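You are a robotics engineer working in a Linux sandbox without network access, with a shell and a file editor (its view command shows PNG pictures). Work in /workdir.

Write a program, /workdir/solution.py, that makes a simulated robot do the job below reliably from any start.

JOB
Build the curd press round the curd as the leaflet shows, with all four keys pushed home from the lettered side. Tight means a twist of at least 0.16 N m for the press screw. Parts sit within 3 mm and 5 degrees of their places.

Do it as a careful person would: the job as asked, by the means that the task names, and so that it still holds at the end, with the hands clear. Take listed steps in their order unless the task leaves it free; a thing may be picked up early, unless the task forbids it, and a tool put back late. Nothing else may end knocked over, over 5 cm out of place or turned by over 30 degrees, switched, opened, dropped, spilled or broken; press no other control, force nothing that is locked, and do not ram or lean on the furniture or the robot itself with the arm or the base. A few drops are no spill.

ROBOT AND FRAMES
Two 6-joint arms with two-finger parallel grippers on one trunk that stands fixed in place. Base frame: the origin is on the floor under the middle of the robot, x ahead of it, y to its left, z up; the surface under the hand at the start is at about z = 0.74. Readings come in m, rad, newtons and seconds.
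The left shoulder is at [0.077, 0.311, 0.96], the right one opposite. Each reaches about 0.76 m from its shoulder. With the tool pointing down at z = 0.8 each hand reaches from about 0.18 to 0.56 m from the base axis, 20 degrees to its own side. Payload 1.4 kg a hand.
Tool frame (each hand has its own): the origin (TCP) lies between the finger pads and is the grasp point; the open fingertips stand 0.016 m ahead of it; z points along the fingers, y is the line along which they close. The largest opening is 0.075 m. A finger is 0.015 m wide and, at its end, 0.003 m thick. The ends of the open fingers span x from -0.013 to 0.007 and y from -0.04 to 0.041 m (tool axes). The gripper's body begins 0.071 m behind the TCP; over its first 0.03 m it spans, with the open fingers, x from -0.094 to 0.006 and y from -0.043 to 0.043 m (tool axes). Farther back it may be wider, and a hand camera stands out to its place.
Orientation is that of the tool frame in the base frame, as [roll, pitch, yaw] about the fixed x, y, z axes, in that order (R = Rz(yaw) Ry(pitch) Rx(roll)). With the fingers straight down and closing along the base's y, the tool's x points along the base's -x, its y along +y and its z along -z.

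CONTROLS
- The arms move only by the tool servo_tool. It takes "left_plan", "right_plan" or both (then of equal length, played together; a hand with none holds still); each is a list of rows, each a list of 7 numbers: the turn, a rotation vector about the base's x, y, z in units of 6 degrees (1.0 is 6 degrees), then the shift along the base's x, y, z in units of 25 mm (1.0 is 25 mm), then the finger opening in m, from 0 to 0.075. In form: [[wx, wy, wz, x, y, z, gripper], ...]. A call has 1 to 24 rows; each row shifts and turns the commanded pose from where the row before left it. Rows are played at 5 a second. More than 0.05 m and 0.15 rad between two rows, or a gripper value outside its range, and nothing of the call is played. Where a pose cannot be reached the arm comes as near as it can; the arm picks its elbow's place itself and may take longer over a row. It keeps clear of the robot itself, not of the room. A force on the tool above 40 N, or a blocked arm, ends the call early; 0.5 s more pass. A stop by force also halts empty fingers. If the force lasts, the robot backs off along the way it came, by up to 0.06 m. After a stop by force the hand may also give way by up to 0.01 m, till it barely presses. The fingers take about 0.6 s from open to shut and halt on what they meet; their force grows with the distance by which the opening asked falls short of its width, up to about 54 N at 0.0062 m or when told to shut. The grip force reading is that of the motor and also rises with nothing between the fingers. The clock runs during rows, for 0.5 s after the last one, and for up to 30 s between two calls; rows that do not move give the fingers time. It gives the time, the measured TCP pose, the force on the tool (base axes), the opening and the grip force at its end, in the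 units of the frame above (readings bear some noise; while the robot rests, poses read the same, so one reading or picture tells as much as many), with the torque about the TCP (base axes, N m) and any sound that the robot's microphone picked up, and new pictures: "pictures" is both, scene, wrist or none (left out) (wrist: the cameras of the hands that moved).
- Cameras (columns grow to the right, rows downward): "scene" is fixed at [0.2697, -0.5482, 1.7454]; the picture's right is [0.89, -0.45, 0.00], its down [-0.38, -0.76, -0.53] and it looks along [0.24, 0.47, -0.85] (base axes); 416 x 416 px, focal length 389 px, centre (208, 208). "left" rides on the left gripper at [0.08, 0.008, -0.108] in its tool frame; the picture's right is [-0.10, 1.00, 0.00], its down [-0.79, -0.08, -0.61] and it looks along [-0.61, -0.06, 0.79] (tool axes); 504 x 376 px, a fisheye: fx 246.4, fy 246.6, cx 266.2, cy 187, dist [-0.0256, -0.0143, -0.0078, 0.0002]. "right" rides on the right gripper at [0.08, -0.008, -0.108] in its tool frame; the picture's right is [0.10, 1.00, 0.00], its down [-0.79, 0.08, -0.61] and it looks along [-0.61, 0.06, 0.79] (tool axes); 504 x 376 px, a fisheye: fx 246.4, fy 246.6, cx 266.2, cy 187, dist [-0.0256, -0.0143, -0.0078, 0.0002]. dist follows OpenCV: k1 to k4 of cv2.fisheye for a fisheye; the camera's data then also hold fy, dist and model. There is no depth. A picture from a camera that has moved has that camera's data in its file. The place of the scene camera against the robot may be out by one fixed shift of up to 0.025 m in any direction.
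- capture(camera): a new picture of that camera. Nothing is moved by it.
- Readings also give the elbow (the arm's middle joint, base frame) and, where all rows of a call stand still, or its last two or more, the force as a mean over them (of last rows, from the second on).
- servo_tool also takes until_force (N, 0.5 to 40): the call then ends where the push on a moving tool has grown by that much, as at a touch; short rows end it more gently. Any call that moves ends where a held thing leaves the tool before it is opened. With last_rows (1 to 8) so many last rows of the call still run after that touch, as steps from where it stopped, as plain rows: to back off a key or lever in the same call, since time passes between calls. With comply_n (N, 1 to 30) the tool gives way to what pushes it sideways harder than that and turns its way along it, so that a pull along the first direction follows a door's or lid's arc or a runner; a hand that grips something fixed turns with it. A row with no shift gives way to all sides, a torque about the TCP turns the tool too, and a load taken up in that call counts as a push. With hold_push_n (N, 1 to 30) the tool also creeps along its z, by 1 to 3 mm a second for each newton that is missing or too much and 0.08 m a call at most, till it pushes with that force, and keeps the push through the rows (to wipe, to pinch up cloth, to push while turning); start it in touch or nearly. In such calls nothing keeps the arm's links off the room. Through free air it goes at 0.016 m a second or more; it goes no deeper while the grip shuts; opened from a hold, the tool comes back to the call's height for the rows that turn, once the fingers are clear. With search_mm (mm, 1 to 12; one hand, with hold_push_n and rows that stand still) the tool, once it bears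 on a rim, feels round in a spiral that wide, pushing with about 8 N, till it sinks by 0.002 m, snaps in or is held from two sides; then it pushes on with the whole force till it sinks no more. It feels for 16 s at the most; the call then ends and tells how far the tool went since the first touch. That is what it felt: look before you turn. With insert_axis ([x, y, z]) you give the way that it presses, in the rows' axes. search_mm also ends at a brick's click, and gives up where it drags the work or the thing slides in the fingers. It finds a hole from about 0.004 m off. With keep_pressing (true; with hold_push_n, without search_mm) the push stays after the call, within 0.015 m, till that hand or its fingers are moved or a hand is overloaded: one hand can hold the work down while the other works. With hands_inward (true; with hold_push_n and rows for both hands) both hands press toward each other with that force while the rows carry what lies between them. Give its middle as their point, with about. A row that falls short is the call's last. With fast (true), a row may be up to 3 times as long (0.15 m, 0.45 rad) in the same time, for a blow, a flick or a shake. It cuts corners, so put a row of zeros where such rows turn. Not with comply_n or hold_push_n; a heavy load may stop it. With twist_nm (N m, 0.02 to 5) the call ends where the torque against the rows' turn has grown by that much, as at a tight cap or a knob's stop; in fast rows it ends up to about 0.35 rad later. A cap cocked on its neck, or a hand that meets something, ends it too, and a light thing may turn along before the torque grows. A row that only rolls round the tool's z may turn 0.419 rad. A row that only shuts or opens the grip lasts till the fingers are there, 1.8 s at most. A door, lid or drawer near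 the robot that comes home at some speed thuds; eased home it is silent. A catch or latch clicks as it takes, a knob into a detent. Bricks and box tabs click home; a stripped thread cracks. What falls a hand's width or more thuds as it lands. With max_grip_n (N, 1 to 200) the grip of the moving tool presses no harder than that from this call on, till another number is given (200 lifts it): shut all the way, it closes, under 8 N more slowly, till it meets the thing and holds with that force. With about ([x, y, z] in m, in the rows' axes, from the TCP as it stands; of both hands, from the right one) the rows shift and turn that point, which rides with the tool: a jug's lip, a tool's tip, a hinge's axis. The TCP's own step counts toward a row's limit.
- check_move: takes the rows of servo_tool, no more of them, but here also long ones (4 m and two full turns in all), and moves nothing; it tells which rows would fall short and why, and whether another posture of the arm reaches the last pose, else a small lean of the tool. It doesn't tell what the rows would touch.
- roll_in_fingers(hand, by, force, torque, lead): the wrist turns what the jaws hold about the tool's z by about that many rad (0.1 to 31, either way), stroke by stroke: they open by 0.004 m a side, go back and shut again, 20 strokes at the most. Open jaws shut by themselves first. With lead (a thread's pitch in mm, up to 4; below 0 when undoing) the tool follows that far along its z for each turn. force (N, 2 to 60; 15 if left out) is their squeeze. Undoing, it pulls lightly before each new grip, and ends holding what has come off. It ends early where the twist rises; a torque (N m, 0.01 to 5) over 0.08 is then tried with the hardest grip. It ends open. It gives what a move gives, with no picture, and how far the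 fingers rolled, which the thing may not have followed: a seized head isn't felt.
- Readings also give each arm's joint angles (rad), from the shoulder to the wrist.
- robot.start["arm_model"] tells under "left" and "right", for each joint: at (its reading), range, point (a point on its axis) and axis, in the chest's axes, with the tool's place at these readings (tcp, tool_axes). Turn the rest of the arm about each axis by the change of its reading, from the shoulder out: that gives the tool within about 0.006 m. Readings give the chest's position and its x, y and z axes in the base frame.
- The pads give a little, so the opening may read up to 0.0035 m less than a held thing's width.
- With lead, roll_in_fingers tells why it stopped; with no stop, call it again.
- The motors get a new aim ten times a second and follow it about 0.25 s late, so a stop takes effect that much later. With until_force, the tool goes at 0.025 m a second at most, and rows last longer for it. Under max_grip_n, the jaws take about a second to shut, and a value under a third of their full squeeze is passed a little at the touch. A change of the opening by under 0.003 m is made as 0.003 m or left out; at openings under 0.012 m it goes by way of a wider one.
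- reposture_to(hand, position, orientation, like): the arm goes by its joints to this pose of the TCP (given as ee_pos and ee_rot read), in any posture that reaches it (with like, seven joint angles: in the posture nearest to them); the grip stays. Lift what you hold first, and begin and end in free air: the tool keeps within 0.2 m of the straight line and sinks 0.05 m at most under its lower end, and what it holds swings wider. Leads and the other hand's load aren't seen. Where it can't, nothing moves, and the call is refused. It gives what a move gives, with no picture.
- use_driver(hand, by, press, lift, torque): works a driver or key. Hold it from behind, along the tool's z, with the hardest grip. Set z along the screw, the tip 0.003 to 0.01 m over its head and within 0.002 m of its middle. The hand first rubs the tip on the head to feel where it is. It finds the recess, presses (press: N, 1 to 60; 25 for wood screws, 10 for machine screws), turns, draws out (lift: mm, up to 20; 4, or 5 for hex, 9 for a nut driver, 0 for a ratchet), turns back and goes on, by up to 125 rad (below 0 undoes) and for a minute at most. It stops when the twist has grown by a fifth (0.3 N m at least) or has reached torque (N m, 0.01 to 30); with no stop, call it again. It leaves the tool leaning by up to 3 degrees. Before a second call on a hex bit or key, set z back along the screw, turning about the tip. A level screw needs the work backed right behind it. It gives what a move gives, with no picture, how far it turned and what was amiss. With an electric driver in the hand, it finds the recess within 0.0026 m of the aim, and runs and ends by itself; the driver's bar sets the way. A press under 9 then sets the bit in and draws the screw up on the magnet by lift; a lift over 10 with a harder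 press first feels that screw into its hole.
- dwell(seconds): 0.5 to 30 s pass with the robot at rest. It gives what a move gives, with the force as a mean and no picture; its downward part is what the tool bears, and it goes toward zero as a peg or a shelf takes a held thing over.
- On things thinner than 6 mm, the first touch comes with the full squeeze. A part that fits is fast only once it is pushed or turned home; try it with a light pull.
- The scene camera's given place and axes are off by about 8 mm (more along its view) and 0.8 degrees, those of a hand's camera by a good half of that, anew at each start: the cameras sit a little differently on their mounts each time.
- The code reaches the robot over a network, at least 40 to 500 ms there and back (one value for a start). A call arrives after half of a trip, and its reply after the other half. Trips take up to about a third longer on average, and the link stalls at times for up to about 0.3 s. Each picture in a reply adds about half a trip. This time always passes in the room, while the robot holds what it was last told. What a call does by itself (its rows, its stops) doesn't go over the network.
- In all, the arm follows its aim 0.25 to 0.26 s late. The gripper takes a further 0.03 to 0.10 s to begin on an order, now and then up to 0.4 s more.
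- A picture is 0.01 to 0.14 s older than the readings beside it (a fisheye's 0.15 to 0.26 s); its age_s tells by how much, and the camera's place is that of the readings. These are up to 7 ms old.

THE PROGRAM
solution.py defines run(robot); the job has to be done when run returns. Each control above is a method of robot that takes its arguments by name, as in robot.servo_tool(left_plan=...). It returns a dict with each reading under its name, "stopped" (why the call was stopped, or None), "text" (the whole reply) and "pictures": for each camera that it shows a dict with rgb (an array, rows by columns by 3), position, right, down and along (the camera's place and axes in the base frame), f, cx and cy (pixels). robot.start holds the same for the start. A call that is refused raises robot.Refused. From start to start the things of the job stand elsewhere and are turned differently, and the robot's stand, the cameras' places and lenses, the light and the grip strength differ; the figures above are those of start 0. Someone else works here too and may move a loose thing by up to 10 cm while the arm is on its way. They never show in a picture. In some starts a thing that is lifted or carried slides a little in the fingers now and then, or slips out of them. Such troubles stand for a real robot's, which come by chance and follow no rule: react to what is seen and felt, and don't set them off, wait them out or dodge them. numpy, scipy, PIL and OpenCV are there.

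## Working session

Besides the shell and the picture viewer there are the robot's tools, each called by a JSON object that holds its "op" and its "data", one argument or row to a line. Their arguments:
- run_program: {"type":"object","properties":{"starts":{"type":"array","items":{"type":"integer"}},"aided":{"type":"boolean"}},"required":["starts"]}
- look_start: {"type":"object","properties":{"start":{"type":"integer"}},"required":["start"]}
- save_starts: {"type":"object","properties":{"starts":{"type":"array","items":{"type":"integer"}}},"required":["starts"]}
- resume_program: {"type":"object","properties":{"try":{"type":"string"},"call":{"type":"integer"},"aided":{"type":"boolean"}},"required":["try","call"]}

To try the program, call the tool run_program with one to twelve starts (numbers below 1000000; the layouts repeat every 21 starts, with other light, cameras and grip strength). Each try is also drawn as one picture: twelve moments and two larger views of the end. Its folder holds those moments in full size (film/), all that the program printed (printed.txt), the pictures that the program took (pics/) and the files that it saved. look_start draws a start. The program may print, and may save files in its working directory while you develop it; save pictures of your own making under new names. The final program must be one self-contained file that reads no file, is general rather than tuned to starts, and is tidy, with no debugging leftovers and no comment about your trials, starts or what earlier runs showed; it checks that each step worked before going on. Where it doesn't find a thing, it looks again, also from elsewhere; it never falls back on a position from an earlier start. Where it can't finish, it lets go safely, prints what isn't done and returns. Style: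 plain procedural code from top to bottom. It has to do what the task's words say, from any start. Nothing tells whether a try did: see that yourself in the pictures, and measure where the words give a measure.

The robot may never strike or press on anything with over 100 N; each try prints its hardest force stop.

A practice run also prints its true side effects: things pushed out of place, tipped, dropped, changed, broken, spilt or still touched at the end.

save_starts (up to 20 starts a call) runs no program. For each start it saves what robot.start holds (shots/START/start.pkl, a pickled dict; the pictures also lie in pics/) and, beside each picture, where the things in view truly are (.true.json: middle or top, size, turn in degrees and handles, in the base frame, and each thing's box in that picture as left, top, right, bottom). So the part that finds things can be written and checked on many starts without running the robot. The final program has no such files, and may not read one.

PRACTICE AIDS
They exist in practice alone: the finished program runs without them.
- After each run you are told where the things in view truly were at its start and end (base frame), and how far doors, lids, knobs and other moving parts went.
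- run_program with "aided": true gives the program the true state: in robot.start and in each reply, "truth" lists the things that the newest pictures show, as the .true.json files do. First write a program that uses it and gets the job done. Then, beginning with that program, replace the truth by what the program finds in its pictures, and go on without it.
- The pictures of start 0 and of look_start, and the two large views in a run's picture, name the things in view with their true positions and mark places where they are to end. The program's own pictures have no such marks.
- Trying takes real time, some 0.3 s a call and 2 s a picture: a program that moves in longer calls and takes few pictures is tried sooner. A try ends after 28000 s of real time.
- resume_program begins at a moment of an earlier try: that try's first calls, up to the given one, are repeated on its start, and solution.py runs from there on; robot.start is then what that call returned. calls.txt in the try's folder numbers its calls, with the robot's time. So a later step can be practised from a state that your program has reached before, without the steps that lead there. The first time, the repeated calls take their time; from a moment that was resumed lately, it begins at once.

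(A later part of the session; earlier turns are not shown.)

```bash
cd /workdir && cat src/g_find.py src/h_room.py
```

```text
# ---------------------------------------------------------------- finding things

# Each colour in log(red / green), log(green / blue) and log brightness: its mean, its scatter, and how the first two go with the third.
COLOURS = {
    "pale": ((0.15, 0.32, 5.11), (0.045, 0.07, 0.28), (-0.22, -0.35)),
    "oak": ((0.32, 0.56, 4.69), (0.065, 0.11, 0.45), (-0.26, -0.24)),
    "walnut": ((0.45, 0.45, 4.13), (0.11, 0.12, 0.5), (-0.14, -0.09)),
    "white": ((0.05, 0.12, 5.25), (0.04, 0.05, 0.26), (-0.1, -0.26)),
    "red": ((0.82, 0.29, 4.31), (0.16, 0.11, 0.4), (-0.22, -0.18)),
    "blue": ((-0.2, -0.16, 4.62), (0.14, 0.11, 0.4), (-0.06, 0.05)),
    "brass": ((0.3, 1.1, 4.52), (0.09, 0.22, 0.4), (-0.29, -0.42)),
    "black": ((0.09, 0.13, 3.9), (0.07, 0.09, 0.45), (0.0, -0.05)),
    "green": ((-0.21, 0.18, 5.02), (0.07, 0.06, 0.4), (0.15, -0.15))}
PASSES_FOR = {"pale": {"oak": 0.4, "white": 0.8}, "oak": {"pale": 0.5, "walnut": 0.4}, "walnut": {"oak": 0.25, "red": 0.2}, "white": {"pale": 0.1}}


def likeness(rgb, colour):
    """How much pixels look like a colour, from 0 to 1."""
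    logs = np.log(np.asarray(rgb, np.float32) + 12)
    a, b, bright = logs[..., 0] - logs[..., 1], logs[..., 1] - logs[..., 2], logs.mean(-1)
    odds = {}
    for name, (mean, scatter, slope) in COLOURS.items():
        c = bright - mean[2]
        square = ((a - mean[0] - slope[0] * c) / scatter[0]) ** 2 + ((b - mean[1] - slope[1] * c) / scatter[1]) ** 2 + (c / scatter[2]) ** 2
        odds[name] = (1 + square / 12) ** -7.5 / float(np.prod(scatter)) ** 0.5
    return sum(odds[name] * share for name, share in {colour: 1.0, **PASSES_FOR.get(colour, {})}.items()) / sum(odds.values())


def colour_match(view, thing, T):
    """How well the colour of a thing shows on its visible faces."""
    skin = thing.form.skin[::max(1, len(thing.form.skin) // 400)]
    if thing in job.trays:
        rim = thing.kind.form.points[thing.kind.form.points[:, 2] > -0.1 * MM]
        inner, outer = (pixels(view, carry(inv(view.pose) @ T, rim * scale)) for scale in (0.95, 1.09))
        both = is_clear(view, inner) & is_clear(view, outer)
        return float(np.mean(likeness(sample(view.rgb, inner), "pale") * likeness(sample(view.rgb, outer), "green") * both) / max(both.mean(), 0.1))
    skin = skin[skin[:, 2] > 46 * MM] if thing.form is SCREW else skin
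    for form, place in [(thing.form, T)] + in_the_way(thing, view):
        skin = skin[~hidden_by(form.boxes, carry(inv(place), view.pose[:3, 3]), carry(inv(place) @ T, skin), 0)]
    uv = pixels(view, carry(inv(view.pose) @ T, skin))
    uv = uv[is_clear(view, uv)]
    return float(likeness(sample(view.rgb, uv), thing.kind.colour).mean()) if len(uv) else 0.0


def silhouette(form, R, level):
    """Points round the outline, seen from above, of what reaches up to level, from the shape's middle; and their outward directions."""
    area = np.zeros((1000, 1000), np.uint8)
    boxes = (corners_of(form.boxes) - middle_of(form)) @ R.T
    for corners in boxes[boxes[..., 2].max(1) - boxes[..., 2].min() >= level * MM]:
        cv2.fillConvexPoly(area, cv2.convexHull(np.round(corners[:, :2] * 2000 + 500).astype(np.int32)), 1)
    ring = max(cv2.findContours(area, cv2.RETR_EXTERNAL, cv2.CHAIN_APPROX_NONE)[0], key=len)[:, 0]
    along = np.roll(ring, -3, 0) - np.roll(ring, 3, 0)
    some = np.linspace(0, len(ring), 36, endpoint=False).astype(int) + len(ring) // 72
    return (ring[some] - 500) / 2000, np.arctan2(along[some, 0], -along[some, 1])


def accounted_for(view):
    """Where a picture shows the room beyond the table, or parts that are already known."""
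    covered = np.zeros_like(view.clear)
    green = cv2.morphologyEx((likeness(view.rgb, "green") > 0.7).astype(np.uint8), cv2.MORPH_OPEN, np.ones((5, 5)))
    patches = [p for p in cv2.findContours(green, cv2.RETR_EXTERNAL, cv2.CHAIN_APPROX_SIMPLE)[0] if cv2.contourArea(p) > 2500]
    if patches:
        table = cv2.fillConvexPoly(covered.copy(), cv2.convexHull(np.vstack(patches)), 1)
        covered = 1 - cv2.dilate(table, np.ones((25, 25)))
    for thing in known_things():
        if thing not in job.trays:
            for box in thing.form.boxes:
                points = carry(inv(view.pose) @ pose_of(thing), np.stack(np.meshgrid(*np.linspace(*box, 3).T), -1).reshape(-1, 3))
                if points[:, 2].min() > 0:
                    cv2.fillConvexPoly(covered, cv2.convexHull(np.round(pixels(view, points)).astype(np.int32)), 1)
    return covered


def top_view(view, plane, cell, colour):
    """For a grid of points on a level: how much an edge shows there in each of twelve directions, and how much a colour."""
    uv = pixels(view, carry(inv(view.pose), plane))
    clear = (cv2.erode(is_clear(view, uv).astype(np.uint8), np.ones((3, 3))) > 0) & (sample(view.taken, uv) == 0)
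    rgb = sample(cv2.GaussianBlur(view.rgb, (0, 0), max(0.5, 0.3 * cell / MM)), uv).astype(np.float32)
    channels = cv2.transform(rgb, MIX)
    channels /= cv2.GaussianBlur(channels[..., 0], (0, 0), 2.0)[..., None] + 40
    du, dv = (cv2.Scharr(channels, -1, *order, scale=1 / 32) for order in ((1, 0), (0, 1)))
    cosine, sine = (du * du - dv * dv).sum(-1), (2 * du * dv).sum(-1)
    strength = np.hypot(cosine, sine) + (0.6 * EDGE_FLOOR) ** 2
    edges = [np.maximum(cosine * float(np.cos(2 * a)) + sine * float(np.sin(2 * a)), 0) / strength for a in np.arange(12) * np.pi / 12]
    return [np.where(clear, cv2.blur(edge ** 3, (3, 3)), 0.2) for edge in edges], np.where(clear, likeness(rgb, colour), 0.3)


def guesses(view, kind, R, levels, period, region, count):
    """The places within region where a top view of the picture looks most like a kind of part lying as R."""
    size = norm(kind.form.high - kind.form.low)
    cell = float(np.clip(size / 60, 1.5 * MM, 5 * MM))
    rim = int(size / 2 / cell) + 4
    xs, ys = (np.arange(a - rim * cell, b + rim * cell, cell) for a, b in zip(*region))
    yaws = np.arange(0, period, np.clip(4 * cell / size / DEG, 3, 10)) * DEG
    merit = np.zeros((len(yaws), (len(ys) - 2 * rim) // 2, (len(xs) - 2 * rim) // 2), np.float32)

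    def at(image, offset):
        j, i = rim + np.round(offset).astype(int)
        return image[i::2, j::2][:merit.shape[1], :merit.shape[2]]

    for level in levels:
        plane = np.stack(np.broadcast_arrays(xs[None], ys[:, None], (TABLE + TRAY) / 2 + level * MM), -1)
        edges, colour = top_view(view, plane, cell, kind.colour)
        points, outward = silhouette(kind.form, R, level)
        for total, yaw in zip(merit, yaws):
            for point, a in zip(points @ rz(yaw)[:2, :2].T / cell, outward + yaw):
                step = 2 * np.array([np.cos(a), np.sin(a)])
                total += at(edges[round(a / np.pi * 12) % 12], point) + 0.6 * at(colour, point - step) - 0.4 * at(colour, point + step)
    found = []
    for _ in range(count):
        k, i, j = np.unravel_index(merit.argmax(), merit.shape)
        point = plane[rim + 2 * i, rim + 2 * j]
        sight = point - view.pose[:3, 3]
        point = point + sight / sight[2] * (ground(point[None])[0] - (TABLE + TRAY) / 2) * (size < 0.28)
        found.append((merit[k, i, j] / len(levels), frame(point, rz(yaws[k]) @ R) @ frame(-middle_of(kind.form))))
        merit[np.abs(wrap(yaws - yaws[k], period * DEG)) < 20 * DEG, max(0, i - 2):i + 3, max(0, j - 2):j + 3] = 0
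    return found


def ground(points):
    """The height of the table or tray under points."""
    height = np.full(len(points), TABLE)
    for tray in job.trays:
        if tray.local is not None:
            height[(np.abs(carry(inv(tray.local), points))[:, :2] <= tray.form.high[:2]).all(1)] = TRAY
    return height


def settled(thing, T):
    """The pose in which a thing comes to rest from T, and how closely that is known."""
    form = thing.form
    if thing in job.trays or form is BASE:
        return frame([*T[:2, 3], TABLE + 45 * MM if form is BASE else TRAY], rz(yaw_of(T))), (0.2, 0.5)
    body = np.vstack([form.points, form.skin])
    centre = -8 * MM * Y if "key" in thing.name else 44 * MM * Z if form is SCREW else middle_of(form)
    for _ in range(3):
        points = carry(T, body)
        need = ground(points) - points[:, 2]
        arms = (points - carry(T, centre))[need > need.max() - 20 * MM]
        need = need[need > need.max() - 20 * MM]
        some = slice(None, None, max(1, len(need) // 250))
        tilt_x, tilt_y, rise = linprog([0, 0, 1], -np.column_stack([arms[:, 1], -arms[:, 0], np.ones(len(arms))])[some], -need[some],
                                       bounds=[(-0.12, 0.12)] * 2 + [(None, None)]).x
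        T = shifted(pivot(carry(T, centre), [tilt_x, tilt_y, 0]) @ T, rise * Z)
        if np.hypot(tilt_x, tilt_y) < 0.01:
            break
    heights = ground(np.vstack([carry(T, body) + 3 * MM * way for way in (X, -X, Y, -Y)]))
    return T, (5, 2.5) if np.ptp(heights) > 0 or form is SCREW else (1.5, 0.7) if "key" in thing.name else (0.4, 0.5)


def lay(thing, T, yaw_doubt=4, place_doubt=5):
    """Believe that a thing lies at rest about at T. Both ends of the pad are alike: its top is taken to be the one toward the robot."""
    if thing.form is PAD and T[0, 2] > 0 and abs(T[2, 2]) < 0.7:
        T = T @ pivot(middle_of(PAD), np.pi * X)
    T, (tilt_doubt, height_doubt) = settled(thing, T)
    M = lever(T[:3, 3] - carry(T, middle_of(thing.form)))
    attach(thing, None, T, M @ spread([tilt_doubt, tilt_doubt, yaw_doubt], [place_doubt, place_doubt, height_doubt]) @ M.T)


def overlaps(thing, T):
    """Whether a thing at T would share its room with another part."""
    points = carry(T, thing.form.skin[::max(1, len(thing.form.skin) // 200)])
    return any(inside(carry(inv(pose_of(other)), points), other.form.boxes).mean() > 0.12
               for other in known_things() if other is not thing and other not in job.trays and other.form is not HOLDER)


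def evidence(view, thing, found):
    """How well a fit bears out that the thing is there, from 0 to 1, and how much that counts."""
    whole = SimpleNamespace(**{**vars(view), "clear": np.ones_like(view.clear)})
    points, tangents, weights = outline(whole, thing.form, found.pose)
    if found.length < 25:
        return 0.0, 0.0
    share = found.length / max(found.length, weights @ drawn(view, found.pose, points, tangents)[2])
    sharpness = min(1.0, 0.3 / norm(found.pose[:3, 3] - view.pose[:3, 3]))
    return found.score * min(1.0, 0.4 + colour_match(view, thing, found.pose)) - 0.003 * found.strain, (share * sharpness) ** 2


def verdict(marks):
    score, weight = np.array(marks).T
    return (score @ weight + 0.03) / (weight.sum() + 0.15)


def confirm(thing, views):
    """Whether the views show a thing about where it is believed to be; if so its pose is learnt, else forgotten."""
    thing.mark = verdict([evidence(view, thing, sighting(view, thing)) for view in views])
    if thing.mark < 0.33:
        thing.local = None
        return False
    for view in views:
        observe(view, thing)
    thing.lost = False
    return True


def find(thing, views, region, least=0.37, count=6):
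    """Search the views for a thing within region; if it gets at least that mark, learn its pose."""
    options, parent, local, thing.local = [], thing.parent, thing.local, None
    for view in views:
        view.pose = pose_of(view.camera)
        view.taken = accounted_for(view)
        for rest in thing.kind.rests:
            options += [(merit, T, view) for merit, T in guesses(view, thing.kind, *rest, region, count)]
    best, tried = (0.0, None), []
    for _, T, view in sorted(options, key=lambda o: -o[0]):
        if len(tried) >= 2 * count or any(norm(gap(T, U)[3:]) < 4 * MM and norm(gap(T, U)[:3]) < 6 * DEG for U in tried):
            continue
        lay(thing, T)
        if overlaps(thing, thing.local):
            continue
        tried.append(T)
        found = sighting(view, thing)
        marks = [evidence(view, thing, found)]
        if marks[0][0] < max(0.3, best[0] - 0.1):
            continue
        lay(thing, found.pose, 1.5, 1.5)
        marks += [evidence(other, thing, sighting(other, thing)) for other in views if other is not view]
        if verdict(marks) > best[0] and not overlaps(thing, thing.local):
            best = verdict(marks), thing.local
    thing.mark = best[0]
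    if best[0] < least:
        attach(thing, parent, local, spread(2, 2))
        return False
    lay(thing, best[1], 2, 2)
    for view in views:
        observe(view, thing)
    thing.lost, thing.seat = False, None
    return True


def credible(found):
    return found.score > 0.45 and found.length > 30 and found.strain < 40


def observe(view, thing):
    """Learn from a picture where a thing is, if it shows about where it is believed to be."""
    found = sighting(view, thing)
    if credible(found):
        learn(*found.lesson)


def keep_view(arm):
    """The arm's newest picture, with its camera's pose as an unknown of its own, so that it stays of use."""
    view, here = arm.view, pose_of(arm.camera)
    view.camera = add_node(None, here, np.zeros((6, 6)))
    copy = np.eye(len(job.covariance))
    copy[view.camera.slot] = sensitivity(arm.camera, here[:3, 3])
    job.covariance = copy @ job.covariance @ copy.T
    return view


def add_thing(name, side=0):
    job.things.append(add_node(None, None, np.zeros((6, 6)), name=name, kind=KINDS[name], form=KINDS[name].form, seat=None,
                               lost=True, side=side))
    return job.things[-1]


def find_tray(arm, tray, views):
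    """Find a tray by its outline and its racked parts together, and then each of these parts in its rack."""
    racks = [(name, frame(np.array(place) * MM, R)) for name, place, R in RACKS[arm.name]]
    tray.form = laden(tray.kind.form, [(KINDS[name].form, T) for name, T in racks])
    found = find(tray, views[:1], side_region(arm, 0.3, 0.62, 0.15, 0.5))
    for view in views * found:
        get_bearings(view)
        observe(view, tray)
    tray.form = tray.kind.form
    if found:
        parts = [add_thing(name, arm.side) for name, _ in racks]
        for part, (_, T) in zip(parts, racks):
            attach(part, tray, T, spread([0.6, 0.6, 0.8], [1.2, 1.2, 0.4]))
        for part in parts:
            confirm(part, views)
    return found


def side_region(arm, near=0.24, far=0.68, inner=0.0, outer=0.6):
    return (near, min(inner * arm.side, outer * arm.side)), (far, max(inner * arm.side, outer * arm.side))


def keyhole_signs(view, base):
    """For each keyhole that a picture could show, on either side: a vote for the base's lettered side being its -y, and its weight."""
    view.pose, T, votes = pose_of(view.camera), pose_of(base), []
    eye = carry(inv(T), view.pose[:3, 3])
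    for end, side in itertools.product(BOTH, BOTH):
        hole = np.array([100 * end, 65 * side, -18.7]) * MM
        patch = hole + np.array([[[x + dx, 0, dz] for dx in (-2, 0, 2) for dz in (-2, 0, 2)] for x in (0, -11, 11)]) * MM
        uv = pixels(view, carry(inv(view.pose) @ T, patch))
        size = 9 * MM * side * unit(eye - hole)[1] / norm(eye - hole) * view.focal[0]
        hidden = any(hidden_by(form.boxes, carry(inv(U), view.pose[:3, 3]), carry(inv(U) @ T, hole[None]), 4 * MM)[0] for form, U in in_the_way(base, view))
        if size > 2.5 and is_clear(view, uv).all() and not hidden:
            light = sample(view.rgb, uv).mean((1, 2)) + 3
            votes.append((-side * np.clip((0.85 - light[0] / light[1:].min()) / 0.15, -1, 1), size - 2))
    return votes


# ---------------------------------------------------------------- room to move

def solid(*blocks):
    return SimpleNamespace(boxes=np.array(blocks), low=np.min(blocks, (0, 1)), high=np.max(blocks, (0, 1)))


TRUNK = solid(block(280, 860, 800, 865, x=28), block(70, 70, 860, 1500, x=-30))
BEYOND_REACH = solid(block(400, 2000, 740, 1000, x=900))
LINK = solid(block(300, 80, -40, 75, x=125))


def gripper_solid(opening):
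    reach = opening / MM / 2
    return solid(*[block(8 - back, thick, top, bottom, x=(8 + back) / 2, y=s * (reach + thick / 2)) for s in BOTH
                   for back, thick, top, bottom in ((-16, 4, 2, 16), (-30, 7, -14, 2), (-50, 15, -35, -14), (-78, 24, -60, -35))],
                 block(106, 100, -101, -60, x=-41), block(76, 76, -275, -101, x=-44), block(115, 40, -150, -100, x=48))


def gripper_balls(opening):
    """Balls, as x, y, z and radius in the tool's frame, that cover the gripper."""
    balls = [(x, s * (opening / MM / 2 + r), z, r) for s in BOTH
             for z, back, r in ((14.5, -8, 1.5), (8, -13, 2), (0, -20, 2.6), (-10, -28, 3.2), (-22, -38, 5), (-36, -54, 8), (-50, -70, 11.5))
             for x in np.linspace(back + r, 9 - r, 4)]
    balls += [(x, y, -76, 20) for x in (-78, -53, -28, -3) for y in (-34, 0, 34)]
    balls += [(-44, 0, -110, 48), (-44, 0, -160, 48), (87, 0, -117, 28), (55, 0, -128, 18), (25, 0, -135, 18)]
    return np.array(balls) * MM


def posture(arm, T):
    """The joint readings at which the tool truly is at T."""
    return joints_for(arm.side, inv(pose_of(arm.parent)) @ T) - true_joints(arm, 0)


def tool_at(arm, q):
    return pose_of(arm.parent) @ chain(arm.side, true_joints(arm, q))[2]


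def arm_solids(arm, q, opening):
    axes, points, T = chain(arm.side, true_joints(arm, q))
    shoulder = pose_of(arm.parent)
    links = [(unit(b - a), a) for a, b in zip(points[1:3], points[2:4])]
    return [(gripper_solid(opening), shoulder @ T)] + [
        (LINK, shoulder @ frame(start, np.column_stack([way, axes[1], np.cross(way, axes[1])]))) for way, start in links]


def other_arm(arm):
    return job.arms[arm is job.arms[0]]


def obstacles(*but):
    """The shapes and poses of all that the arms have to keep clear of, besides each other; a lost thing counts where it last was."""
    things = [(thing.form, pose_of(thing)) for thing in known_things() if thing not in but]
    cleats = [(solid(*CLEATS[hand]), tray.local) for hand, tray in zip(HANDS, job.trays) if tray.local is not None]
    return things + cleats + [(TRUNK, np.eye(4)), (BEYOND_REACH, np.eye(4))]


def box_distance(points, low, high):
    beyond = np.maximum(low.astype(np.float32) - points, points - high.astype(np.float32))
    outside = np.maximum(beyond, 0)
    return np.sqrt(np.einsum("ij,ij->i", outside, outside)) + np.minimum(np.maximum(np.maximum(beyond[:, 0], beyond[:, 1]), beyond[:, 2]), 0)


def clearance(centres, radii, solids, far=50 * MM, floor=TABLE):
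    """For each set of balls, the least distance to the table and the solids, up to far."""
    flat = centres.reshape(-1, 3).astype(np.float32)
    radii = np.broadcast_to(radii, centres.shape[:-1]).ravel().astype(np.float32)
    room = np.minimum(flat[:, 2] - floor - radii, far)
    for form, T in solids:
        corners = carry(T, corners_of([np.array([form.low, form.high])])[0])
        near = np.arange(len(flat))
        for axis in (2, 1, 0):
            near = near[np.abs(flat[near, axis] - corners[:, axis].mean()) < np.ptp(corners[:, axis]) / 2 + radii[near] + far]
        local = carry(inv(T), flat[near]).astype(np.float32)
        for box in form.boxes if len(near) else ():
            room[near] = np.minimum(room[near], box_distance(local, *box) - radii[near])
    return room.reshape(centres.shape[:-1]).min(-1, initial=far)


def arm_room(arm, q, opening, solids, load=(), floor=TABLE):
    """The clearance of an arm at each of the postures q; load are points that ride with the tool."""
    _, points, T = chain(arm.side, true_joints(arm, q))
    balls = np.vstack([gripper_balls(opening), np.pad(np.reshape(load, (-1, 3)), ((0, 0), (0, 1)))])
    links = [points[..., 2, :] + share * (points[..., 3, :] - points[..., 2, :]) for share in (0, 0.25, 0.5, 0.75, 1)]
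    centres = np.concatenate([carry(T, balls[:, :3]), np.stack(links, -2)], -2)
    return clearance(carry(pose_of(arm.parent), centres), np.r_[balls[:, 3], [55 * MM] * 5], solids, floor=floor)


def load_of(arm):
    if arm.held is None:
        return ()
    return carry(arm.held.local, arm.held.form.points[::max(1, len(arm.held.form.points) // 150)])


def raised(arm, q, height):
    """A posture with the tool higher up, leaning outward as far as that takes."""
    T = tool_at(arm, q)
    across = unit(np.cross(T[:3, 3] - pose_of(arm.parent)[:3, 3], Z))
    options = posture(arm, nudged(T, np.array([[*across * lean, 0, 0, height] for lean in np.arange(0, 1, 0.1)])))
    possible = (leeway(options) > min(0.05, leeway(q)) - 1e-6) & (np.abs(options - q).max(1) < 1.5)
    return options[possible.argmax()] if possible.any() else q - [0, height / 0.4, 0, 0, 0, 0]


def arch(start, over_start, over_goal, goal):
    t = np.linspace(0, 1, 16 + int(np.abs(goal - start) @ [25, 25, 20, 10, 10, 8]))[:, None]
    s = 1 - t
    return s ** 5 * start + (5 * s ** 4 * t + 10 * s ** 3 * t ** 2) * over_start + (10 * s ** 2 * t ** 3 + 5 * s * t ** 4) * over_goal + t ** 5 * goal


def route(arm, goal, opening):
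    """Postures that lead clear of everything to the posture goal, arching as high as needed; None if there are none."""
    other, load, ends = other_arm(arm), load_of(arm), np.array([arm.q, goal])
    hazards = [(obstacles(arm.held), 20 * MM), (arm_solids(other, other.q, other.width), 30 * MM)]
    rooms = [arm_room(arm, ends, opening, solids, load) for solids, _ in hazards]
    heights = np.array([0, 30, 60, 100, 150, 220]) * MM
    overs = [[raised(arm, q, height) for height in heights] for q in ends]
    best = -7 * MM, None
    for i, j in sorted(itertools.product(range(len(heights)), repeat=2), key=lambda pair: pair[0] ** 2 + pair[1] ** 2):
        path = arch(arm.q, overs[0][i], overs[1][j], goal)
        if leeway(path).min() < min(0.03, leeway(ends).min()) - 0.01:
            continue
        away = norm(tool_at(arm, path)[:, None, :3, 3] - tool_at(arm, ends)[:, :3, 3])
        spare = min((arm_room(arm, path, opening, solids, load) - np.minimum(wanted, (room - 1 * MM + 0.15 * away).min(1))).min()
                    for (solids, wanted), room in zip(hazards, rooms))
        best = max(best, (spare, path), key=lambda pair: pair[0])
        if spare >= -1e-6:
            break
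    return best[1]
```

```bash
cd /workdir && cat src/i_grasp.py src/j_move.py
```

```text
# ---------------------------------------------------------------- choosing a grasp

PAD_POINT = 10 * MM
OPENING_ROOM = 9 * MM


def pinches(points, axes, width, leans=range(-48, 49, 6), skews=(0,), top=1000, cost=0.0):
    """Tool poses in a part's frame that close along the axes at the points (x, y, z in mm, and a cost), at many leans.

    A skewed tool comes at the part askew, and the part rights itself between the closing fingers.
    """
    axis, point, flip, lean, skew = map(np.array, zip(*itertools.product(axes, points, BOTH, leans, skews)))
    closing, down = axis * flip[:, None], np.where(np.abs(axis[:, 2:]) > 0.9, Y, -Z)
    R = np.stack([np.cross(closing, down), closing, down], -1) @ ry(lean * DEG)
    tool, gripped = (frame(point[:, :3] * MM, axes) @ frame(-PAD_POINT * Z) for axes in (R @ rx(skew * DEG), R))
    bite = top - (carry(tool, [[0, s * width * MM / 2, 16 * MM] for s in BOTH])[..., 2] / MM).max(1)
    cost = cost + point[:, 3] + np.abs(skew) / 15 + np.maximum(8 - bite, 0) / 8
    return tuple(column[bite > 3] for column in (tool, gripped, np.full(len(R), width * MM), cost))


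def grasp_table(*groups):
    tool, gripped, width, cost = map(np.concatenate, zip(*groups))
    return SimpleNamespace(tool=tool, gripped=gripped, width=width, cost=cost)


def some_of(table, rows):
    return SimpleNamespace(**{name: column[rows] for name, column in vars(table).items()})


ALL_ROUND = rz(np.arange(12) * np.pi / 12) @ Y
SKEWS = range(-24, 25, 6)
STEEP = range(-78, 79, 6)
KEY_GRASPS = grasp_table(pinches([(0, y, z, abs(y + 11) / 20 + (z - 2) / 10) for y in (-11, -15, -19) for z in (2, 4, 6)], [X], 16, STEEP))
GRASPS = {
    "base": grasp_table(pinches([(x, 0, -4, abs(x) / 15) for x in (0, -12, 12)], [Y], 60.4, skews=(0, -8, 8))),
    "plate": grasp_table(pinches([(x, 0, z, abs(x) / 40) for x in (0, -15, 15, -30, 30) for z in (9, 10.5, 12)], [Y], 57, skews=SKEWS, top=11)),
    "curd": grasp_table(pinches([(x, 0, z, abs(x) / 12 + (z - 20) / 20) for x in (0, -8, 8) for z in (20, 28)], [Y], 54, skews=SKEWS, top=40)),
    "side board": grasp_table(pinches([(x, 0, z, abs(x) / 50 + abs(z - 68) / 30) for x in (0, -25, 25) for z in (64, 68, 70, 72)], [Y], 14, skews=SKEWS, top=74)),
    "end board": grasp_table(pinches([(0, y, z, abs(y) / 25 + abs(z - 56) / 30) for y in (0, -12, 12) for z in (52, 56, 58, 60)], [X], 10, skews=SKEWS, top=62)),
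    "follower": grasp_table(pinches([(0, 0, 22, 0), (0, 0, 26, 0.3)], ALL_ROUND, 32)),
    "pad": grasp_table(pinches([(0, 0, z, (z - 15) / 6) for z in (15, 17, 19)], ALL_ROUND, 18, STEEP)),
    "upright": grasp_table(pinches([(0, 0, z, abs(z - 100) / 100) for z in (70, 85, 100, 115, 125)], [Y], 26, range(-90, 91, 3))),
    "long key": KEY_GRASPS,
    "short key": KEY_GRASPS,
    "beam": grasp_table(pinches([(x, 0, z, abs(x) / 50 + (z - 11) / 40) for x in (0, -20, 20, -40, 40) for z in (11, 15, 19)], [Y], 40, skews=SKEWS, top=22)),
    "screw": grasp_table(pinches([(0, 0, 57, 0)], [Y], 13), pinches([(0, 0, 55, 0)], [X], 55.5, STEEP, cost=0.2))}


def opening_for(width):
    return min(width + OPENING_ROOM, WIDE)


def rate_poses(arm, T, width, solids, rated):
    """Lower the marks in rated by how cramped the arm is with the tool at T; minus infinity where it cannot be there."""
    live = np.isfinite(rated)
    marks = np.full(rated.shape, -np.inf)
    for size in np.unique(width):
        some = live & (width == size)
        q = posture(arm, T[some])
        free = leeway(q)
        room = np.full(len(q), -1.0)
        room[free > 0.03] = arm_room(arm, q[free > 0.03], opening_for(size), solids)
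        marks[some] = np.where(room > -1 * MM, -np.maximum(5 * np.maximum(0.2 - free, 0), np.maximum(1 - room / (5 * MM), 0) ** 2), -np.inf)
    return np.minimum(rated, marks)


def ways_out(T):
    """Three directions in which the hand may leave a pose: backward, slanting and upward."""
    return np.array([unit(-T[..., :3, 2] * (1 - share) + Z * share) for share in (0, 0.5, 1)])


def rate_visit(arm, T, width, solids, rated):
    """Rate tool poses that the open hand has to get to or leave, for each of its ways out."""
    rated = rate_poses(arm, T, width, solids, rated)
    marks = np.array([rated - 0.02 * i for i in range(3)])
    for (i, way), distance in itertools.product(enumerate(ways_out(T)), (15 * MM, 45 * MM)):
        marks[i] = rate_poses(arm, shifted(T, way * distance), width, solids, marks[i])
    return marks


def rate_pick(arm, table, T, solids, way=Z):
    """Marks for taking a thing that lies at T with each grasp, and drawing it out along way."""
    tools = T @ table.tool
    marks = rate_poses(arm, shifted(tools, 25 * MM * way), table.width, [], np.where(tools[..., 2, 2] < -0.3, 0.0, -np.inf))
    return rate_visit(arm, tools, table.width, solids, marks) - table.cost / 2 - 0.3 * (1 + tools[..., 2, 2])


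def rate_place(arm, table, T, before, solids):
    """Marks for bringing a thing by way of the poses before to T with each grasp, and leaving it there."""
    tools = T @ table.gripped
    marks = np.zeros(tools.shape[:-2])
    for U in before:
        marks = rate_poses(arm, U @ table.gripped, table.width, solids, marks)
    return rate_visit(arm, tools, table.width, solids, marks) - table.cost / 2 - 0.3 * (1 + tools[..., 2, 2])


def seat_for(thing, on, place, R, way=-Z, depth=5, lead=(0, 0, 0), slant=(0, 0, 0), shoves=(), rest=0, cost=0.0):
    """A place (mm) for a part on another (None: the room): how it is turned, and the way and depth that it goes in.

    With a lead, the part is offered that far aside and slanted by so many degrees, so that one corner, its toe,
    goes in first; the shoves (N), one after the other, take the toe into the seat's corner.
    With a rest, the hand lets go so many mm short of the place and then pokes the part home.
    """
    local, aside = frame((np.array(place) - rest * way) * MM, R), np.array(lead) * MM
    corners = carry(local, corners_of(thing.form.boxes).reshape(-1, 3))
    front = corners[corners @ way > (corners @ way).max() - 0.5 * MM]
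    middle, half = (front.max(0) + front.min(0)) / 2, np.ptp(front, axis=0) / 2
    return Node(on=on, local=local, way=way, depth=(depth - rest) * MM, rest=rest * MM, cost=cost, aside=aside,
                slant=np.sign(aside) * slant * DEG, shoves=[-np.sign(aside) * shove for shove in shoves],
                toe=carry(inv(local), middle - np.sign(aside) * half), foot=carry(inv(local), middle), sole=carry(inv(local), front))


def moved_seat(seat, by):
    """The seat as if it lay elsewhere; its mouth moves only sideways."""
    return Node(**{**vars(seat), "local": shifted(seat.local, by), "depth": seat.depth + by @ seat.way})


def seat_pose(seat):
    return pose_of(seat.on) @ seat.local


def seat_way(seat):
    return pose_of(seat.on)[:3, :3] @ seat.way


def entry_pose(seat, deep, aside=0.0, slanted=0.0):
    """The pose of a part whose toe has gone deep past the seat's mouth, with shares of the seat's lead and slant."""
    local = pivot(carry(seat.local, seat.toe), np.cross(seat.way, seat.slant * slanted)) @ seat.local
    return pose_of(seat.on) @ shifted(local, seat.way * (deep - seat.depth) + seat.aside * aside)


def misfit(thing, seat):
    """How far a part is short of its seat, how far beside its line, and how much it is turned from it."""
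    T, home, way = pose_of(thing), seat_pose(seat), seat_way(seat)
    off = carry(home, seat.foot) - carry(T, seat.foot)
    angle = np.arccos(min(1.0, abs(T[:3, 2] @ home[:3, 2]))) if thing.name in ("pad", "screw") else norm(gap(T, home)[:3])
    return off @ way, norm(off - way * (off @ way)), angle


def sunk(thing, seat, point):
    """How far a point of a part's sole has gone past the mouth of its seat."""
    return seat.depth - (carry(seat_pose(seat), point) - carry(pose_of(thing), point)) @ seat_way(seat)


def engaged(thing, seat):
    """Whether a part is already some way into a seat."""
    short, beside, angle = misfit(thing, seat)
    return seat.on is not None and short < seat.depth - 6 * MM and beside < 3 * MM and angle < 8 * DEG


def rate_seat(arm, thing, table, seat, solids):
    before = [pose_of(thing)] if engaged(thing, seat) else [entry_pose(seat, -15 * MM, 1, 1), entry_pose(seat, 0, 1, 1), entry_pose(seat, seat.depth / 2)]
    return rate_place(arm, table, seat_pose(seat), before, solids).max(0) - seat.cost


def free_spots(thing, solids):
    """Poses in which a thing could be put down on the level, clear of everything else."""
    form, spots = thing.form, []
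    rng = np.random.default_rng(0)
    for R, _, _ in thing.kind.rests:
        corners = corners_of(form.boxes).reshape(-1, 3) @ R.T
        if form is not SCREW or R is not FLAT:
            places = rng.uniform([0.34, -0.45, 0], [0.56, 0.45, 0], (600, 3)) - corners[:, 2].min() * Z
            spots.append(frame(places, rz(rng.uniform(0, 2 * np.pi, 600)) @ R))
    spots = np.concatenate(spots)
    points = carry(spots, form.points[::max(1, len(form.points) // 60)])
    heights = np.array([ground((points + 6 * MM * way).reshape(-1, 3)).reshape(points.shape[:2]) for way in (X, -X, Y, -Y)])
    level = (np.ptp(heights, axis=(0, 2)) == 0) & (points[..., 0].min(1) > 0.3)
    lifts = heights[0, :, :1] * Z
    clear = clearance(points + lifts[:, None] + 14 * MM * Z, 0, solids) > 12 * MM
    return shifted(spots, lifts)[level & clear][:120]


def plan_move(thing, seats):
    """The best arm and grasp to take a thing to one of the seats; else to a free spot, to take it anew there."""
    table, solids = GRASPS[thing.name], obstacles(thing)
    if thing.parent in job.arms:
        arms, picks = [thing.parent], [np.zeros(1)]
        first = grasp_table((inv(thing.local)[None], inv(thing.local)[None], [thing.parent.grip_width], [0.0]))
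    else:
        arms, first = job.arms, table
        picks = [rate_pick(arm, table, pose_of(thing), solids, -seat_way(thing.seat) if thing.seat else Z).max(0) for arm in arms]
    options = [(-np.inf, None, 0, None)]
    for (arm, pick), seat in itertools.product(zip(arms, picks), seats):
        rows = np.flatnonzero(np.isfinite(pick))
        if len(rows):
            marks = pick[rows] + rate_seat(arm, thing, some_of(first, rows), seat, solids)
            options.append((marks.max(), arm, rows[marks.argmax()], seat))
    if max(option[0] for option in options) < -1.3 - min((seat.cost for seat in seats), default=0):
        spots = free_spots(thing, solids)
        onward = np.full(len(spots), -6.0)
        for arm in job.arms if seats else ():
            place = np.max([rate_seat(arm, thing, table, seat, solids) for seat in seats], 0)
            rows = best_rows(place)
            onward = np.maximum(onward, (rate_pick(arm, some_of(table, rows), spots[:, None], solids).max(0) + place[rows]).max(1, initial=-np.inf))
        for arm, pick in zip(arms, picks):
            rows = best_rows(pick)
            marks = rate_place(arm, some_of(first, rows), spots[:, None], [shifted(spots[:, None], 20 * MM * Z)], solids).max(0)
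            marks += pick[rows] + onward[:, None] - 0.5
            if marks.size:
                k, i = np.unravel_index(marks.argmax(), marks.shape)
                options.append((marks[k, i], arm, rows[i], seat_for(thing, None, spots[k, :3, 3] / MM, spots[k, :3, :3])))
    mark, arm, row, seat = max(options, key=lambda option: option[0])
    if arm is None:
        raise Trouble(f"no hand can take the {thing.name} to its place")
    return SimpleNamespace(mark=mark, arm=arm, grasp=some_of(first, [row]), seat=seat)


def best_rows(marks, count=30):
    """The best few grasps, and a spread of the others that are possible."""
    order = np.argsort(-marks)[:np.isfinite(marks).sum()]
    return np.unique(np.r_[order[:count // 2], order[:len(order) // 2 + 1:max(1, len(order) // count)]])


FINGERTIPS = np.array([(x, s * y, z) for x, y, z in ((-6.3, 1.5, 14.2), (7.5, 2, 16.3), (8, 6.3, -12.7), (-41, 2, -26)) for s in BOTH]) * MM
KEY_END = -22 * MM * Y


def plan_poke(key, seat):
    """The arm, and its tool's pose when the key is home, for pushing the key with shut fingertips while the camera sees it from the side."""
    way, end = seat_way(seat), carry(seat_pose(seat), KEY_END)
    swing, lean, roll = np.array(list(itertools.product(range(-45, 46, 15), range(15, 66, 10), range(-180, 180, 15)))).T
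    R = aim(np.arctan2(way[1], way[0]) / DEG + swing, lean, roll)
    shares = np.exp((way @ R) @ FINGERTIPS.T / (1.5 * MM))
    tips = shares @ FINGERTIPS / shares.sum(1, keepdims=True)
    tools, options = frame(end, R) @ frame(-tips), []
    for arm in job.arms:
        marks = np.where(tips[:, 2] > 13.5 * MM, 0.0, -np.inf)
        for back in np.linspace(-4 * MM, misfit(key, seat)[0] + 15 * MM, 3):
            marks = rate_poses(arm, shifted(tools, -back * way), np.full(len(R), -OPENING_ROOM), obstacles(key), marks)
        marks -= (unit(carry(tools, arm.camera.local[:3, 3]) - end - 25 * MM * way) @ way) ** 2 + 0.3 * (1 - way @ R[:, :, 2].T)
        options.append((marks.max(), arm, tools[marks.argmax()]))
    mark, arm, T = max(options, key=lambda option: option[0])
    if not np.isfinite(mark):
        raise Trouble(f"no hand can push the {key.name} home")
    return arm, T


# ---------------------------------------------------------------- moving the soft arms

ROW_UNITS = np.repeat([6 * DEG, 25 * MM], 3)
WEIGHTS = {"base": 13.0, "plate": 0.3, "curd": 1.9, "side board": 0.9, "end board": 0.3, "follower": 0.4, "pad": 0.4,
           "upright": 0.7, "long key": 0.1, "beam": 1.4, "short key": 0.1, "screw": 0.8}


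def give(arm, q, force, point):
    """How far the joints yield when the tool exerts a force at a point of its own frame."""
    axes, points, T = chain(arm.side, q)
    return (np.cross(axes, carry(T, point)[..., None, :] - points) * force[..., None, :]).sum(-1) / JOINT_STIFFNESS


def burden(arm, q):
    """How far the joints yield to the weight of what the hand holds."""
    if arm.held is None:
        return 0 * q
    return give(arm, q, WEIGHTS[arm.held.name] * Z, carry(arm.held.local, middle_of(arm.held.form)))


def lose(thing, why):
    thing.lost = True
    raise Trouble(why)


def send(arm, commands, **options):
    """Have the robot play commanded postures, one a row, and see that the hand still has what it held."""
    T = chain(arm.side, np.vstack([arm.command, commands]))[2]
    steps = gap(T[:-1], T[1:])
    parts = np.maximum(norm(steps[:, :3]) / 0.149, norm(steps[:, 3:]) / 0.049).astype(int) + 1
    rows = [[*map(float, step / ROW_UNITS), float(arm.opening)] for step in np.repeat(steps / parts[:, None], parts, 0)]
    for first in range(0, len(rows), 24):
        reply = job.robot.servo_tool(**{arm.name + "_plan": rows[first:first + 24]}, **options)
        arm.command = None if reply["stopped"] else commands[-1]
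        if reply["stopped"]:
            break
    take_readings(reply)
    thing = arm.held
    if thing is not None and (arm.width < 0.55 * arm.grip_width - 1 * MM or "left the tool" in (reply["stopped"] or "")):
        arm.held = thing.seat = None
        lay(thing, pose_of(thing))
        lose(thing, f"the {thing.name} slipped out of the fingers")
    if reply["stopped"]:
        raise Trouble(f"the {arm.name} arm was stopped: {reply['stopped']}")


def drive(arm, postures, efforts):
    """Command postures, the first being the present one, so that the joints get there with the efforts in spite of their sticking."""
    wanted, commands = postures + efforts, []
    arm.slack = np.clip((arm.command - wanted[0]) / JOINT_STICKING, -1, 1)
    for q, step in zip(wanted[1:], np.diff(wanted, axis=0)):
        arm.slack = np.clip(arm.slack + step / 0.0008, -1, 1)
        commands.append(q + arm.slack * JOINT_STICKING)
    send(arm, commands + commands[-1:])


def follow(arm, path, pace=1.0):
    """Go through free air along postures, starting and stopping gently; a part of the miss at the end is put down to the command."""
    T = chain(arm.side, path)[2]
    steps = gap(T[:-1], T[1:])
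    along = np.r_[0, np.cumsum(np.maximum(norm(steps[:, :3]) / 0.14, norm(steps[:, 3:]) / 0.042) / pace + 1e-9)]
    marks = np.linspace(0, along[-1], int(along[-1] / 20) + 2)
    for start, end in zip(marks, marks[1:]):
        ramp = np.arange(1, int(end - start) + 4)
        speeds = np.minimum(np.minimum(ramp, ramp[::-1]), 3)
        ticks = start + (end - start) * np.cumsum(speeds) / speeds.sum()
        postures = np.vstack([arm.q, np.column_stack([np.interp(ticks, along, joint) for joint in path.T])])
        drive(arm, postures, burden(arm, postures))
        miss = norm(tool_at(arm, arm.q)[:3, 3] - tool_at(arm, postures[-1])[:3, 3])
        meant, reached, commanded = chain(arm.side, np.array([postures[-1], arm.q, arm.command]))[2]
        corrected = joints_for(arm.side, nudged(commanded, np.clip(miss / (8 * MM), 0.25, 0.9) * gap(meant, reached)))
        arm.command = corrected if np.isfinite(corrected).all() else arm.q
        if miss > 20 * MM:
            raise Trouble(f"the {arm.name} arm is held up")


def reachable(arm, T):
    q = posture(arm, T)
    if leeway(q).min() < -0.02:
        raise Trouble(f"the {arm.name} arm cannot reach far enough")
    return q


def glide(arm, T, pace=0.35):
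    """Take the tool straight to T."""
    reachable(arm, T)
    path = posture(arm, between(pose_of(arm), T, 12))
    follow(arm, path[np.isfinite(path).all(1)], pace)


def land(arm, T):
    """glide, and again while the tool has come to rest too far off."""
    for _ in range(4):
        glide(arm, T)
        if norm((pose_of(arm) - T)[:3, 3]) < 1.8 * MM:
            return


def set_fingers(arm, opening, **options):
    arm.opening = opening
    send(arm, [arm.command], **options)


def rest_pose(arm):
    return frame([0.29, 0.45 * arm.side, 1.0], aim(20 * arm.side, 5))


def make_way(arm, postures):
    """Send the other arm to its rest if it is near where this one is going."""
    other = other_arm(arm)
    if arm_room(arm, postures, WIDE, arm_solids(other, other.q, other.width), load_of(arm), floor=0).min() < 35 * MM:
        travel(other, rest_pose(other), insist=False)


def travel(arm, T, opening=None, insist=True):
    """Take the tool to T round all that is in the way."""
    goal, other = reachable(arm, T), other_arm(arm)
    opening = arm.opening if opening is None else opening
    if insist:
        make_way(arm, goal[None])
    path = route(arm, goal, max(opening, arm.width))
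    if path is None and insist:
        travel(other, rest_pose(other), insist=False)
        path = route(arm, goal, max(opening, arm.width))
    if path is None:
        raise Trouble(f"the {arm.name} arm finds no free way")
    arm.opening = opening
    follow(arm, path, 1.0 if arm.held is None else 0.75)


# ---------------------------------------------------------------- looking

def vantages():
    """Camera poses all round the origin that have it in a part of the picture which the fingers leave free."""
    bearing, height, distance, roll, aside = np.array(list(itertools.product(
        range(0, 360, 20), (22, 35, 48, 62, 78), (0.17, 0.22, 0.29), range(-90, 91, 30), (-30, 0, 30)))).T
    sight = rz(bearing * DEG) @ ry(-(90 + height) * DEG) @ rz(-90 * DEG)
    return frame(-sight[:, :, 2] * distance[:, None], sight @ rz(roll * DEG) @ rx(-18 * DEG) @ ry(aside * DEG))


VANTAGES = vantages()


def best_view(arm, points, slant, screens=()):
    """The cost and the tool pose of the best look at points; slant gives the cost of each direction to look from."""
    cameras = shifted(VANTAGES, points.mean(0))
    tools = cameras @ inv(arm.camera.local)
    q, solids = posture(arm, tools), obstacles()
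    live = leeway(q) > 0.08
    offsets = VANTAGES[live, :3, 3]
    cost = norm(offsets) / 0.15 + slant(unit(offsets)) + 0.12 * norm(q[live] - arm.q) + 2 * np.maximum(0.25 - leeway(q[live]), 0)
    eyes, which = np.unique(cameras[live, :3, 3].round(5), axis=0, return_inverse=True)
    starts, ends, hidden = np.repeat(eyes, len(points), 0), np.tile(points, (len(eyes), 1)), False
    for form, T in solids + list(screens):
        hidden = hidden | hidden_by(form.boxes, carry(inv(T), starts), carry(inv(T), ends), -1 * MM)
    cost += 4 * np.reshape(hidden, (len(eyes), len(points))).mean(1)[which.ravel()]
    order = np.argsort(cost)
    for some in np.split(order, range(60, len(order), 60)):
        free = (arm_room(arm, q[live][some], WIDE, solids) > 19 * MM) & (arm_room(arm, q[live][some], WIDE, screens, floor=0) > 45 * MM)
        if free.any():
            return cost[some[free.argmax()]], tools[live][some[free.argmax()]]
    return np.inf, None


def look(arm, *things):
    """Take a picture and learn from it where the things are; which of them it showed."""
    age_wobble(other_arm(arm))
    take_view(arm, job.robot.capture(camera=arm.name)["pictures"][arm.name])
    get_bearings(arm.view)
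    return [thing for thing in things if is_known(thing) and track(arm.view, thing)]


def slide_of(thing, turns, shifts):
    """The covariance of a held thing's turning about the finger pads and sliding between them."""
    M = lever(thing.local[:3, 3] - PAD_POINT * Z)
    return M @ spread(turns, shifts) @ M.T


def track(view, thing):
    """observe, allowing for the thing having slid in the fingers or been nudged if the picture fits that clearly better."""
    found = sighting(view, thing)
    if found.score < 0.8 and found.length > 30 and thing not in job.trays and (thing.parent in job.arms or thing.seat is None or thing.seat.on is None):
        kept = job.covariance.copy()
        loosen(thing, slide_of(thing, [1, 7, 1], [5, 0.5, 5]) if thing.parent in job.arms else spread([1, 1, 5], [6, 6, 1]))
        shifted_find = sighting(view, thing)
        ample = thing is not job.base or (shifted_find.score > 0.65 and shifted_find.length > 400)
        if shifted_find.score > found.score + 0.1 and credible(shifted_find) and ample:
            found = shifted_find
        else:
            job.covariance = kept
    if credible(found):
        learn(*found.lesson)
    return credible(found)


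def lookouts(arm):
    return [frame([x, y * arm.side, z], aim(yaw * arm.side, lean))
            for x, y, z, yaw, lean in ((0.42, 0.15, 1.0, -40, 20), (0.36, 0.33, 0.99, 0, 5), (0.48, 0.35, 0.98, 5, 25))]


def view_from(arm, T):
    travel(arm, T, WIDE if arm.held is None else None)
    look(arm, *(thing for thing in (*job.trays, job.base) if not thing.lost))
    return keep_view(arm)


def seek(thing):
    """Search for a thing: from above the side of the table where it last was, then from above the other."""
    last = frame([0.42, 0.33 * thing.side, TRAY]) if thing.local is None else pose_of(thing)
    for arm in sorted(job.arms, key=lambda arm: (arm.held is not None, -arm.side * last[1, 3])):
        views = []
        for T in sorted(lookouts(arm), key=lambda T: norm(T[:2, 3] - last[:2, 3])):
            views.append(view_from(arm, T))
            if find(thing, views, side_region(arm, inner=-0.15), 0.55 if len(views) < 3 else 0.37):
                if thing is job.base and thing.local[:3, 0] @ last[:3, 0] < 0:
                    thing.local = thing.local @ frame(R=rz(np.pi))
                return
    raise Trouble(f"the {thing.name} is nowhere to be seen")
```

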